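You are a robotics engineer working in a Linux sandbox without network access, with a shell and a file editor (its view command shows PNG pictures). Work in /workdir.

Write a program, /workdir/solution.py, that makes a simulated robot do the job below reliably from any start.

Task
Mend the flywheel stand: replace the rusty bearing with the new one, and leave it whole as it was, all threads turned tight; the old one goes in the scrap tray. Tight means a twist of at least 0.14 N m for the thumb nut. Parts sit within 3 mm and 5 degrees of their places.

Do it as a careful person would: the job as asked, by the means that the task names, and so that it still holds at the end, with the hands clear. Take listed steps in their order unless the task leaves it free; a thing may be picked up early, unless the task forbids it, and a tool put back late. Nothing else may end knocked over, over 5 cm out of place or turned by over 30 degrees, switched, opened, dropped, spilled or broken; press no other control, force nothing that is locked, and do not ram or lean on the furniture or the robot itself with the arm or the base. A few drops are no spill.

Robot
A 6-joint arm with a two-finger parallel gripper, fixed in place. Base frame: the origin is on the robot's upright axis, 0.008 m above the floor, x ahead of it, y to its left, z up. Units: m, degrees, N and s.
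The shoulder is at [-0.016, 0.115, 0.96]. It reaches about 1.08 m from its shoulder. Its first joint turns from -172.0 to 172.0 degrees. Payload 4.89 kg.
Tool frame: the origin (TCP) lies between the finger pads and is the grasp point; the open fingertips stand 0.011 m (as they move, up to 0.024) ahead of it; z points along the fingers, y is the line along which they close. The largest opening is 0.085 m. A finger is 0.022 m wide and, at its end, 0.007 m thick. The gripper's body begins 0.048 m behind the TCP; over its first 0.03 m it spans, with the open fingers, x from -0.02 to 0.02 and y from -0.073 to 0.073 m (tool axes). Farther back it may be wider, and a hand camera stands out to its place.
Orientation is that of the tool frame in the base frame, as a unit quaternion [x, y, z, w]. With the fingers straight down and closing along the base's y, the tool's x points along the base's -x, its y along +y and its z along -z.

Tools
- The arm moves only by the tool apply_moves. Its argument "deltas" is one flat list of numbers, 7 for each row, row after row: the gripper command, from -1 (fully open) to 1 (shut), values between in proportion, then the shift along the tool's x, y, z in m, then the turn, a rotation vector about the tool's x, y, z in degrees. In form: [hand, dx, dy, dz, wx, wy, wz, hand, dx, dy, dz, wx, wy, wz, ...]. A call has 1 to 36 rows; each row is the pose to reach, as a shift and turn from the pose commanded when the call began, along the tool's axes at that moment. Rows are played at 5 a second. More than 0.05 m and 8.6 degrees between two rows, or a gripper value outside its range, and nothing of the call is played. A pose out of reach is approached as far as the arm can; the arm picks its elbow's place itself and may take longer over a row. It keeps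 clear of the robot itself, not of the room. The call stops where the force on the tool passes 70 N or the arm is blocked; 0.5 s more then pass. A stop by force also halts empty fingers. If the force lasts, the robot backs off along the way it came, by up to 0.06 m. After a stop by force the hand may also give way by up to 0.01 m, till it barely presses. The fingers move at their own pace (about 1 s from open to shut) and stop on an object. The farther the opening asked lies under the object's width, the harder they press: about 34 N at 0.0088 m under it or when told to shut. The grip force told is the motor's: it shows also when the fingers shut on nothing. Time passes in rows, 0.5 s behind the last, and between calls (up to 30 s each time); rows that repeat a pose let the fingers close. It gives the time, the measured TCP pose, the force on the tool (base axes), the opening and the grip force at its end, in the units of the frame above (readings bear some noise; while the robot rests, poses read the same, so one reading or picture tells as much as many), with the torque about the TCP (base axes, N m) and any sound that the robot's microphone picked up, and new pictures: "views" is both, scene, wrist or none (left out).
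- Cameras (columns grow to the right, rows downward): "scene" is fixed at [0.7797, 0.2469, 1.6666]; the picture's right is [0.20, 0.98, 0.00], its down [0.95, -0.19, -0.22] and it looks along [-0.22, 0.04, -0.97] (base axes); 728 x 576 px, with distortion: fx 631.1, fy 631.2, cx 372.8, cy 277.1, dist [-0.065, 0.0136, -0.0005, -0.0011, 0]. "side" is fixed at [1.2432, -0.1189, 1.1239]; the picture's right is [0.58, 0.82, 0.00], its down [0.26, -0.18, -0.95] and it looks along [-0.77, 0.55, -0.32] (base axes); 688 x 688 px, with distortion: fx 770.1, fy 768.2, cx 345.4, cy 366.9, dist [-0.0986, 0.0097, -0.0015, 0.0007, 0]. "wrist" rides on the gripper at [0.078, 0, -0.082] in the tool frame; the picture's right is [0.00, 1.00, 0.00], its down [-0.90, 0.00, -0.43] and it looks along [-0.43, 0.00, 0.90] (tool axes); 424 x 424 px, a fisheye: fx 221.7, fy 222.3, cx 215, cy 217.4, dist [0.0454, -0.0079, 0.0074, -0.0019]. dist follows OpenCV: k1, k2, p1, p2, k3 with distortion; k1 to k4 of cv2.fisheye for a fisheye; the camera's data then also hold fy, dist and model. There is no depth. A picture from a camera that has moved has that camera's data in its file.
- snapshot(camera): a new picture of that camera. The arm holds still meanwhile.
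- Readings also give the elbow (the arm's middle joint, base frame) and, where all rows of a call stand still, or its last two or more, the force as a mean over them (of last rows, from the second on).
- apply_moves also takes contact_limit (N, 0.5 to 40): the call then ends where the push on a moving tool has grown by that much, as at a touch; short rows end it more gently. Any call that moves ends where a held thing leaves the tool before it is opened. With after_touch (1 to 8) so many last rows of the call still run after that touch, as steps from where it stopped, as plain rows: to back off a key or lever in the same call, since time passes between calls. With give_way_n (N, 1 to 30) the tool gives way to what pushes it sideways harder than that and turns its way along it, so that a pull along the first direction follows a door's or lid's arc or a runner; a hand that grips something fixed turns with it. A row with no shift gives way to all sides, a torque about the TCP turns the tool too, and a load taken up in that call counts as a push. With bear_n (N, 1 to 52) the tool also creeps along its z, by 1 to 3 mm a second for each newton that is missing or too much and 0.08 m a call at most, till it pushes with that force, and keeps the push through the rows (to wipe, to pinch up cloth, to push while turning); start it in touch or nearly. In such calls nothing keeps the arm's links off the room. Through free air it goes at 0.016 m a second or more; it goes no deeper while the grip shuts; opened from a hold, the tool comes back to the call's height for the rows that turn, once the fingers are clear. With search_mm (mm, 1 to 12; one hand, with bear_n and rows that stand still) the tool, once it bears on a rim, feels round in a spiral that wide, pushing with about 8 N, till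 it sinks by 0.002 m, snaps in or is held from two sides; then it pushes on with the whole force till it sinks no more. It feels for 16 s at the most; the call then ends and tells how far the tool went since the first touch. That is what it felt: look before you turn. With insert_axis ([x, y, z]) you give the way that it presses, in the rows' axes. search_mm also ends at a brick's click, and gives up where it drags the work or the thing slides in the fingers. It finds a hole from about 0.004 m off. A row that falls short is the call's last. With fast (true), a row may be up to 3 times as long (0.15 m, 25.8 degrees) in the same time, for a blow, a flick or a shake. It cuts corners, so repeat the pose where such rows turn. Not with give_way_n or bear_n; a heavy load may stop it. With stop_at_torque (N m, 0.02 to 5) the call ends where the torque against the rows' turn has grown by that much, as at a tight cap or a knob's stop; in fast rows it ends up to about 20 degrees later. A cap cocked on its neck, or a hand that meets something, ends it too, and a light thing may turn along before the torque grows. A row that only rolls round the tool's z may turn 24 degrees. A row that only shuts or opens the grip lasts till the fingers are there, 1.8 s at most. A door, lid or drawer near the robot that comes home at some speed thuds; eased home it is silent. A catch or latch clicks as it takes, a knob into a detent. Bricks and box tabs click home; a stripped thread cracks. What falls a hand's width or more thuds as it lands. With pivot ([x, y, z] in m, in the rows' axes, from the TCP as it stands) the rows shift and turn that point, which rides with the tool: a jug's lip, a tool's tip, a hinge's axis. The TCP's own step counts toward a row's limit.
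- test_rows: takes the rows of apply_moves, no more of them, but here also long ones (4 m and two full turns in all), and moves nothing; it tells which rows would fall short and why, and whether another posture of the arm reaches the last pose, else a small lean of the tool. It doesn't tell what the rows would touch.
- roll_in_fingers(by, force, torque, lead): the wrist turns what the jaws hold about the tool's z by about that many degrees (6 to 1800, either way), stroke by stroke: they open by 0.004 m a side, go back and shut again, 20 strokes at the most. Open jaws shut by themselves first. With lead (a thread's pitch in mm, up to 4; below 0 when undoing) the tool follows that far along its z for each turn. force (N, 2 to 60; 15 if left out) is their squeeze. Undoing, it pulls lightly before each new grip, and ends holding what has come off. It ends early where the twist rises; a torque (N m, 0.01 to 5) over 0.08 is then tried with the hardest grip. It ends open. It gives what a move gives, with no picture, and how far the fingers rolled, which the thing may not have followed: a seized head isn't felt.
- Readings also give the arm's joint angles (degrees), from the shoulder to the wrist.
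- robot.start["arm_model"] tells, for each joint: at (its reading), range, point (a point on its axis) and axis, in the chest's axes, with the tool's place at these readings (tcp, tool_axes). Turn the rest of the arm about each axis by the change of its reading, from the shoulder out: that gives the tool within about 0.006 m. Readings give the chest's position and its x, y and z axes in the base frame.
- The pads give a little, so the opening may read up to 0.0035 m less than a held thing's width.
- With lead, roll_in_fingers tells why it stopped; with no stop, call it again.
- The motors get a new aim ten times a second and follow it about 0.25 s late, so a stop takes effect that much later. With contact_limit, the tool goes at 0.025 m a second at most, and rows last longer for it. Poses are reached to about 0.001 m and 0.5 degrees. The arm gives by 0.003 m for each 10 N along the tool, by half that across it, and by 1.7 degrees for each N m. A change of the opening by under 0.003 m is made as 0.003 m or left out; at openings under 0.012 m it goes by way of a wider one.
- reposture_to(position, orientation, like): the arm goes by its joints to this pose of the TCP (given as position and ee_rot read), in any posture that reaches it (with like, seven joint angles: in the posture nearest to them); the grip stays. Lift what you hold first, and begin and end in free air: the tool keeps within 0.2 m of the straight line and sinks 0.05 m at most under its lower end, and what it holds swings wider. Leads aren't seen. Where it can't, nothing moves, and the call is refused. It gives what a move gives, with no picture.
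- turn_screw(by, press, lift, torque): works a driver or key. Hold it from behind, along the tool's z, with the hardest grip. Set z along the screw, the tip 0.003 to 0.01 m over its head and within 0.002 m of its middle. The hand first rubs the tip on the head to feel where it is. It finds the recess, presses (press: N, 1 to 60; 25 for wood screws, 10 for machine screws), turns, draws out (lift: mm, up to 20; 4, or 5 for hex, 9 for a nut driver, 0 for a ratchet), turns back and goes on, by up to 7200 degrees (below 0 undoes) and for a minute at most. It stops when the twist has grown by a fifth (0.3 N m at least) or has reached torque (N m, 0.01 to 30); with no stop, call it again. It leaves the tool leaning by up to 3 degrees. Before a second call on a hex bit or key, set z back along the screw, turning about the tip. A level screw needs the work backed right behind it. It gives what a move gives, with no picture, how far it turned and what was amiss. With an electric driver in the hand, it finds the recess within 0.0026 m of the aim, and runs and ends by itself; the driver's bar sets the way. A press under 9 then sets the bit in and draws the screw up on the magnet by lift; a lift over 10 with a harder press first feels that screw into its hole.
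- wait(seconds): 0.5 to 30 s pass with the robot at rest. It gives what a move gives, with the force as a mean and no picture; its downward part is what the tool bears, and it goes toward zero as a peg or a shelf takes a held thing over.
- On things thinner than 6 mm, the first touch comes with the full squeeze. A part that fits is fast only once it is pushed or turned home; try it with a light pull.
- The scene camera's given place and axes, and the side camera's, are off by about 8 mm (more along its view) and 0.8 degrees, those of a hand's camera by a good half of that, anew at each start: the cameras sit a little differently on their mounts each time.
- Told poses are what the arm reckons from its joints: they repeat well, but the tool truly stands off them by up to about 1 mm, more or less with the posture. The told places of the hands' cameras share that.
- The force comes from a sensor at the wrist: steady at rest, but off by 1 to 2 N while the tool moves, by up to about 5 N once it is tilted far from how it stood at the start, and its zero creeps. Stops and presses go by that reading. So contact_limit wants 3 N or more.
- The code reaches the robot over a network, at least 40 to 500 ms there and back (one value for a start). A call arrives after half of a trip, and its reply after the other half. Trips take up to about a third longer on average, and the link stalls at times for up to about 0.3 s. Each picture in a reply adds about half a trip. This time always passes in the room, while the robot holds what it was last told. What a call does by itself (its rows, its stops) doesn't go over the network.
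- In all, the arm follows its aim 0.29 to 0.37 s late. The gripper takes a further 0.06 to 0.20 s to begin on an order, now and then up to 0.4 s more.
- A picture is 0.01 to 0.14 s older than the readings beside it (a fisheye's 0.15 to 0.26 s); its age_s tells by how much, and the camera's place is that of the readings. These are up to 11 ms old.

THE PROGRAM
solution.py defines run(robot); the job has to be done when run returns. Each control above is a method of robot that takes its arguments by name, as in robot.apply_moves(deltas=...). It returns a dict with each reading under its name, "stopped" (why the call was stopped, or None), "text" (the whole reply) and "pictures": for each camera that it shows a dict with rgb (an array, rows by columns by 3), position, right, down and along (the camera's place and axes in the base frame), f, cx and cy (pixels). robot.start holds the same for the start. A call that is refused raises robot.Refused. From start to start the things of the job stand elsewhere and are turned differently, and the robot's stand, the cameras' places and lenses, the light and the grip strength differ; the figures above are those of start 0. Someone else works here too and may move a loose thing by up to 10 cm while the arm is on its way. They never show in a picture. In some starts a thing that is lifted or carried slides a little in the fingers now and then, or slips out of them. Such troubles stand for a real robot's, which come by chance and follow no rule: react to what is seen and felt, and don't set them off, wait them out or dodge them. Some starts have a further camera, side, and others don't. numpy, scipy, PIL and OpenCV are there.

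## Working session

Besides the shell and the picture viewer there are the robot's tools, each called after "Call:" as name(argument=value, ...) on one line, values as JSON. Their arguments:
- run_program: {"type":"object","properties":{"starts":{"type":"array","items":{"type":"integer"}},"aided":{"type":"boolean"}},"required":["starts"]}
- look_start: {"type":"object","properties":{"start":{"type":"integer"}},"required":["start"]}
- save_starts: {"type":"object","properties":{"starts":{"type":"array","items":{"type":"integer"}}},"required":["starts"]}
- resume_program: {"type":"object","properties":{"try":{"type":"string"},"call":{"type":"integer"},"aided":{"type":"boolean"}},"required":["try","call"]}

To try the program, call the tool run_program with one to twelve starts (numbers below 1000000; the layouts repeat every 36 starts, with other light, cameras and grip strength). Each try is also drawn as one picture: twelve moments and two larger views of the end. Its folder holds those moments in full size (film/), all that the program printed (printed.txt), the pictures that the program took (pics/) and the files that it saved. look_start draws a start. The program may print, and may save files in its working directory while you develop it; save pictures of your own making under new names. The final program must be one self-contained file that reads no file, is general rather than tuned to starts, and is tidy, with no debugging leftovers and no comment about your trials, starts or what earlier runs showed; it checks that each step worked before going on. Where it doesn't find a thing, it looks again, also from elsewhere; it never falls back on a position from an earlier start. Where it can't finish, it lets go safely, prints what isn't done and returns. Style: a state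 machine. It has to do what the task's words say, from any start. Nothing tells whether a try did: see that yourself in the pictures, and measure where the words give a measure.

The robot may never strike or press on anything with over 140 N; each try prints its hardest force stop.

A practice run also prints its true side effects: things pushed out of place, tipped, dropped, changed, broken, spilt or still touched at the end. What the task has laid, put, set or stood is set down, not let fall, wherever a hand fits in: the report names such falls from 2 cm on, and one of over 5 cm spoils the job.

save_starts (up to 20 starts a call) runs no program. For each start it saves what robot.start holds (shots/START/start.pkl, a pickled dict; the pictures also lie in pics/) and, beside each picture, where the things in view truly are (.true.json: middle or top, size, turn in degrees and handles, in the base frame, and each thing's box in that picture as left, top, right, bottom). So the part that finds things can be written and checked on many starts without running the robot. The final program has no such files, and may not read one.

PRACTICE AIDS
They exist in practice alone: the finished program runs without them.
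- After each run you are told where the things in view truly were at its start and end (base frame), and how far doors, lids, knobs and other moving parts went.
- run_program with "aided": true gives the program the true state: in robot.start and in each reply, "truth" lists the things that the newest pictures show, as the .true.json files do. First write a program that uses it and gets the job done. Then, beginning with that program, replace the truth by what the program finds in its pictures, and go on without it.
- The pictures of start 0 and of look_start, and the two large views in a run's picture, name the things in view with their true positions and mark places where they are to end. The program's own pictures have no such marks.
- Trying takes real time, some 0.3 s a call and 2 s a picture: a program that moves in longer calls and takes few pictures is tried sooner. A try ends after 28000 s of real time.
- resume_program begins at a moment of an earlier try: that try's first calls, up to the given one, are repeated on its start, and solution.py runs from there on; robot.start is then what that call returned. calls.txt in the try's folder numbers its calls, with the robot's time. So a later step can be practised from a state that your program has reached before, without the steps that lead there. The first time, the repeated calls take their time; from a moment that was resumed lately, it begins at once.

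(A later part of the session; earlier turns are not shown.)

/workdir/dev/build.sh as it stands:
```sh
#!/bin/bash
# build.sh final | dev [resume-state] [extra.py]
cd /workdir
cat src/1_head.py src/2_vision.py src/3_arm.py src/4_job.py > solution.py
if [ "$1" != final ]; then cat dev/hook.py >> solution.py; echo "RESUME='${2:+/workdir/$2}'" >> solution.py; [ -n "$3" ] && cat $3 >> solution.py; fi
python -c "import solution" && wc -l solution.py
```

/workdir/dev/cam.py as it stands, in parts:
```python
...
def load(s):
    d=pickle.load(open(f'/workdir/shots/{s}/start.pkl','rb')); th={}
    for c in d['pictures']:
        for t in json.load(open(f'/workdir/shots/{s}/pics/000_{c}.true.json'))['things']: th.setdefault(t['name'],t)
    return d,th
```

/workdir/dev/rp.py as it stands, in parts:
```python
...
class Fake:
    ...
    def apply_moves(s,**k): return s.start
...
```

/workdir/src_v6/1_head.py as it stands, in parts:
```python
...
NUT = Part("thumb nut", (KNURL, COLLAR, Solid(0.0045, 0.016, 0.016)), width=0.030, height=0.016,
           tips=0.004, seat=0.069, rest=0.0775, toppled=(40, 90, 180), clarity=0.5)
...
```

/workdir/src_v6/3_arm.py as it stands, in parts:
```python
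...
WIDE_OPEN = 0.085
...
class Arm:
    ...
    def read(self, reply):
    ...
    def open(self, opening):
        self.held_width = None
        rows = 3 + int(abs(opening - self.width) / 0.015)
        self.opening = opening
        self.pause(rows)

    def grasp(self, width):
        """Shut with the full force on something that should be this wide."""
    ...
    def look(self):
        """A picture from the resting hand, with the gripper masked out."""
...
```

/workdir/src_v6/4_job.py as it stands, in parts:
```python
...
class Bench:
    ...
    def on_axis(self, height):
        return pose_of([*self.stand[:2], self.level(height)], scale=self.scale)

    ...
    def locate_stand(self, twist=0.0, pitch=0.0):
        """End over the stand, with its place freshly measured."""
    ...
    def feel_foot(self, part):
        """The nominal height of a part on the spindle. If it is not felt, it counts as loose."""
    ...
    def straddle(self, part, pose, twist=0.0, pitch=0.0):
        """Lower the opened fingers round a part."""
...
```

View /workdir/runs/052_start406/film.png

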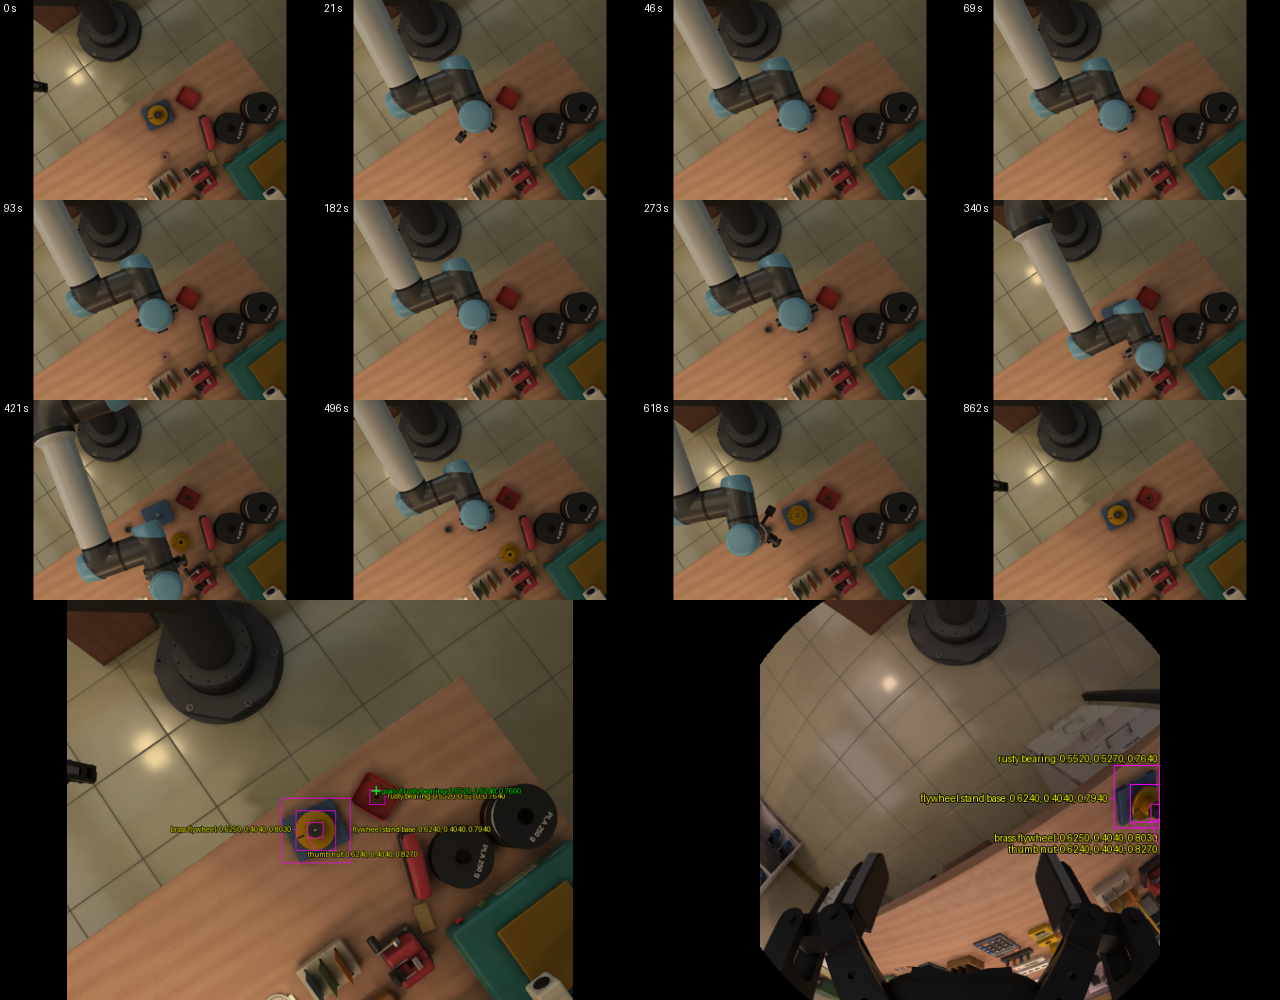

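```bash
cd /workdir && cmp solution.py runs/052_start411/solution.py && echo same file; for r in runs/051_*; do awk '/^== tighten the nut/{f=1} /^== check the nut/{f=0} f' $r/dev.txt | grep stop_at_torque | tail -1 | sed -E 's/.*(Tz [-0-9.]+).*/\1/' | tr '\n' ' '; done; echo
```

```text
same file
Tz 0.05 Tz -0.2 Tz -0.03 Tz -0.04 Tz 0.14 Tz -0.18 Tz -0.02 Tz -0.17 Tz -0.05 Tz -0.15 Tz 0.07 Tz -0.01 
```

```bash
cd /workdir && python - <<'E' | cut -c1-420
import pickle,glob,re
for j,d in enumerate(sorted(glob.glob('runs/051_*'))):
    L=pickle.load(open(d+'/log.pkl','rb'))
    i=max(i for i,(n,k,r) in enumerate(L) if 'stop_at_torque' in k); h=max(i for i,(n,k,r) in enumerate(L) if n=='roll_in_fingers')
    if j==0: print(L[h][2]['stopped']); print(L[i][2]['stopped'])
    print(d[-3:],'roll',re.findall(r'[\d.]+ N m',L[h][2]['stopped'] or ''),'| wring',L[i][1]['stop_at_torque'],(L[i][2]['stopped'] or '')[:32],'Tz',L[i-2][2]['torque'][2],L[i-1][2]['torque'][2],L[i][2]['torque'][2],L[i+1][2]['torque'][2],'turn %.1f'%(L[i][2]['joint angles'][-1]-L[i-1][2]['joint angles'][-1]))
E
```

```text
the twist at the wrist rose to the torque asked for
stopped in row 11: the torque grew by the amount asked; the commanded pose is now the measured one
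106 roll [] | wring 0.24500000000000002 stopped in row 11: the torque gr Tz 0.0 0.04 0.05 0.0 turn 8.8
107 roll [] | wring 0.24500000000000002 stopped in row 8: the torque gre Tz 0.0 -0.01 -0.2 0.0 turn 6.3
201 roll [] | wring 0.24500000000000002 stopped in row 3: the torque gre Tz 0.0 -0.01 -0.03 0.0 turn 1.4
215 roll [] | wring 0.24500000000000002 stopped in row 4: the torque gre Tz -0.02 -0.03 -0.04 -0.01 turn 2.6
217 roll [] | wring 0.24500000000000002 stopped in row 9: the torque gre Tz 0.03 0.06 0.14 0.03 turn 6.9
236 roll [] | wring 0.24500000000000002 stopped in row 9: the torque gre Tz 0.0 0.02 -0.18 0.0 turn 7.0
240 roll [] | wring 0.24500000000000002 stopped in row 5: the torque gre Tz 0.01 -0.01 -0.02 0.02 turn 3.5
242 roll [] | wring 0.24500000000000002 stopped in row 6: the torque gre Tz -0.02 0.03 -0.17 -0.01 turn 3.9
258 roll [] | wring 0.24500000000000002 stopped in row 5: the torque gre Tz 0.01 0.01 -0.05 0.02 turn 3.8
270 roll [] | wring 0.24500000000000002 stopped in row 13: the torque gr Tz 0.0 0.0 -0.15 -0.01 turn 10.4
271 roll [] | wring 0.24500000000000002 stopped in row 4: the torque gre Tz 0.0 0.03 0.07 0.01 turn 2.5
278 roll [] | wring 0.24500000000000002 stopped in row 3: the torque gre Tz -0.01 -0.06 -0.01 -0.03 turn 1.5
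```

```bash
cd /workdir && cat > dev/e15.py <<'E'
def EXTRA(job,rec):
    arm=job.arm
    job.locate_stand()
    job.straddle(NUT,job.on_axis(job.feel_foot(NUT))); arm.look(); y0=rec.truth['thumb nut']['yaw']; t0=arm.twist
    arm.grasp(NUT.width*job.scale); a0=arm.angles[0]; out=[]
    for k in range(12):
        r=rec.apply_moves(deltas=[1-2*arm.opening/WIDE_OPEN,0,0,0,0,0,0.6]*2,views='wrist'); arm.read(r)
        out.append('hand %.1f nut %.0f T %.2f'%(arm.angles[0]-a0,rec.truth['thumb nut']['yaw']-y0,arm.twist-t0))
    print(' | '.join(out))
E
n=$(grep "== check the nut" runs/051_start278/dev.txt | awk '{print $6}'); echo $n; dev/build.sh dev runs/051_start278/state$n.pkl dev/e15.py
```

```text
277
1643 solution.py
```

Call:
resume_program(try="051_start278", call=277, aided=true)

```text
start 278: the program ran to its end; ended at 841 s after 16 calls; force stops 0; side effects: none; picture: runs/053_start278/film.png
truly, at the start (base frame, m): flywheel stand base middle [0.163, 0.794, 0.802], turned 10.0 degrees; new bearing middle [0.298, 0.767, 0.767], turned -17.0 degrees; brass flywheel middle [0.163, 0.794, 0.811], turned 10.0 degrees; thumb nut middle [0.163, 0.794, 0.838], turned -177.0 degrees; scrap top [0.027, 0.787, 0.767], turned 24.0 degrees
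truly, at the end (base frame, m): 
truly, parts that move: pencil sharpener crank turns from 0 (shut) to 360 (open) degrees: 0 at the start, 0 to 0 on the way, 0 at the end; pencil clamp slides from 0 (shut) to 20 (open) mm: 20 at the start, 20 to 20 on the way, 20 at the end; stapler arm turns from 0 (shut) to 9 (open) degrees: -0 at the start, -0 to -0 on the way, -0 at the end; battery test button slides from 0 (shut) to 2 (open) mm: -0 at the start, -0 to -0 on the way, -0 at the end
Traceback (most recent call last):
  File "solution.py", line 1622, in run
    EXTRA(job,rec)
    ~~~~~^^^^^^^^^
  File "solution.py", line 1638, in EXTRA
    job.straddle(NUT,job.on_axis(job.feel_foot(NUT))); arm.look(); y0=rec.truth['thumb nut']['yaw']; t0=arm.twist
                                                                      ~~~~~~~~~^^^^^^^^^^^^^
KeyError: 'thumb nut'
```

```bash
cd /workdir && dev/build.sh final && cmp solution.py runs/052_start411/solution.py && echo "final restored"
```

```text
1528 solution.py
final restored
```

```bash
cd /workdir && cat > dev/e15.py <<'E'
def EXTRA(job,rec):
    arm=job.arm
    job.locate_stand()
    job.straddle(NUT,job.on_axis(job.feel_foot(NUT))); t0=arm.twist
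    arm.grasp(NUT.width*job.scale); a0=arm.angles[0]; out=[]
    for k in range(14):
        r=rec.apply_moves(deltas=[1-2*arm.opening/WIDE_OPEN,0,0,0,0,0,0.5]*2); arm.read(r)
        out.append('%.1f:%.2f'%(arm.angles[0]-a0,arm.twist-t0))
    print(' '.join(out))
E
dev/build.sh dev runs/051_start278/state277.pkl dev/e15.py
```

```text
1643 solution.py
```

Call:
resume_program(try="051_start278", call=277, aided=true)

```text
start 278: the program ran to its end; ended at 860 s after 30 calls; force stops 0; side effects: fw nut is still touched; picture: runs/054_start278/film.png
truly, at the start (base frame, m): flywheel stand base middle [0.163, 0.794, 0.802], turned 10.0 degrees; new bearing middle [0.298, 0.767, 0.767], turned -17.0 degrees; brass flywheel middle [0.163, 0.794, 0.811], turned 10.0 degrees; thumb nut middle [0.163, 0.794, 0.838], turned -177.0 degrees; scrap top [0.027, 0.787, 0.767], turned 24.0 degrees
truly, at the end (base frame, m): 
-0.2:0.18 -0.7:0.24 -1.3:0.24 -1.3:0.22 -1.9:0.24 -2.5:0.22 -3.1:0.25 -3.7:0.24 -4.3:0.22 -4.6:0.25 -5.2:0.29 -5.6:0.28 -6.2:0.27 -6.7:0.24
```

```bash
cd /workdir && dev/build.sh final && cmp solution.py runs/052_start411/solution.py && echo "final restored"; for s in 107 236 240; do grep "== check the nut" runs/051_start$s/dev.txt; done
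```

```text
1528 solution.py
final restored
== check the nut call 258 real 591
== check the nut call 291 real 784
== check the nut call 252 real 605
```

```bash
cd /workdir && dev/build.sh dev runs/051_start107/state258.pkl dev/e15.py
```

```text
1643 solution.py
```

Call:
resume_program(try="051_start107", call=258, aided=true)

```text
start 107: the program ran to its end; ended at 785 s after 30 calls; force stops 0; side effects: fw nut is still touched; picture: runs/055_start107/film.png
truly, at the start (base frame, m): flywheel stand base middle [0.691, 0.568, 0.793], turned -18.0 degrees; new bearing middle [0.567, 0.454, 0.759], turned 73.0 degrees; brass flywheel middle [0.691, 0.568, 0.802], turned -18.0 degrees; thumb nut middle [0.691, 0.568, 0.827], turned 77.0 degrees; scrap top [0.498, 0.607, 0.758], turned 67.0 degrees
truly, at the end (base frame, m): flywheel stand base middle [0.691, 0.568, 0.793], turned -19.0 degrees; new bearing middle [0.691, 0.568, 0.789], turned 75.0 degrees; brass flywheel middle [0.691, 0.568, 0.802], turned -19.0 degrees; thumb nut middle [0.691, 0.568, 0.826], turned 4.0 degrees; rusty bearing middle [0.498, 0.608, 0.763], turned -74.0 degrees; scrap top [0.498, 0.607, 0.758], turned 67.0 degrees; pencil sharpener crank middle [0.746, 0.687, 0.825], turned to 0.0 degrees (shut 0.0, open 360.0); expired gym card middle [0.807, 0.633, 0.806], turned 52.0 degrees; expired bus card middle [0.832, 0.613, 0.806], turned 52.0 degrees; card rack middle [0.833, 0.612, 0.771], turned -38.0 degrees; expired library card middle [0.863, 0.589, 0.806], turned 52.0 degrees; pencil clamp middle [0.786, 0.725, 0.862], slid to 0.02 (shut 0.0, open 0.02); stapler arm middle [0.587, 0.718, 0.793], turned to -0.0 degrees (shut 0.0, open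 9.0); stapler middle [0.585, 0.717, 0.769], turned 32.0 degrees; scrap tray middle [0.498, 0.607, 0.763], turned 67.0 degrees; plywood offcut middle [0.682, 0.768, 0.758], turned 37.0 degrees
truly, parts that move: stapler arm turns from 0 (shut) to 9 (open) degrees: -0 at the start, -0 to -0 on the way, -0 at the end; pencil sharpener crank turns from 0 (shut) to 360 (open) degrees: 0 at the start, 0 to 0 on the way, 0 at the end; pencil clamp slides from 0 (shut) to 20 (open) mm: 20 at the start, 20 to 20 on the way, 20 at the end; filament printer switch turns from -11 (shut) to 11 (open) degrees: -11 at the start, -11 to -11 on the way, -11 at the end; filament printer start button slides from 0 (shut) to 2 (open) mm: -0 at the start, -0 to -0 on the way, -0 at the end; battery test button slides from 0 (shut) to 2 (open) mm: -0 at the start, -0 to -0 on the way, -0 at the end; pens drawer slides from 0 (shut) to 404 (open) mm: 26 at the start, 26 to 26 on the way, 26 at the end
0.0:-0.01 -0.1:0.17 -0.6:0.24 -1.1:0.23 -1.8:0.21 -2.4:0.20 -2.7:0.31 -3.0:0.41 -3.6:0.46 -3.7:0.44 -4.3:0.46 -5.0:0.49 -5.6:0.49 -5.6:0.44
```

```bash
cd /workdir && dev/build.sh final && cmp solution.py runs/052_start411/solution.py && echo "final restored" && tail -4 solution.py
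```

```text
1528 solution.py
final restored


def run(robot):
    Job(robot).run()
```

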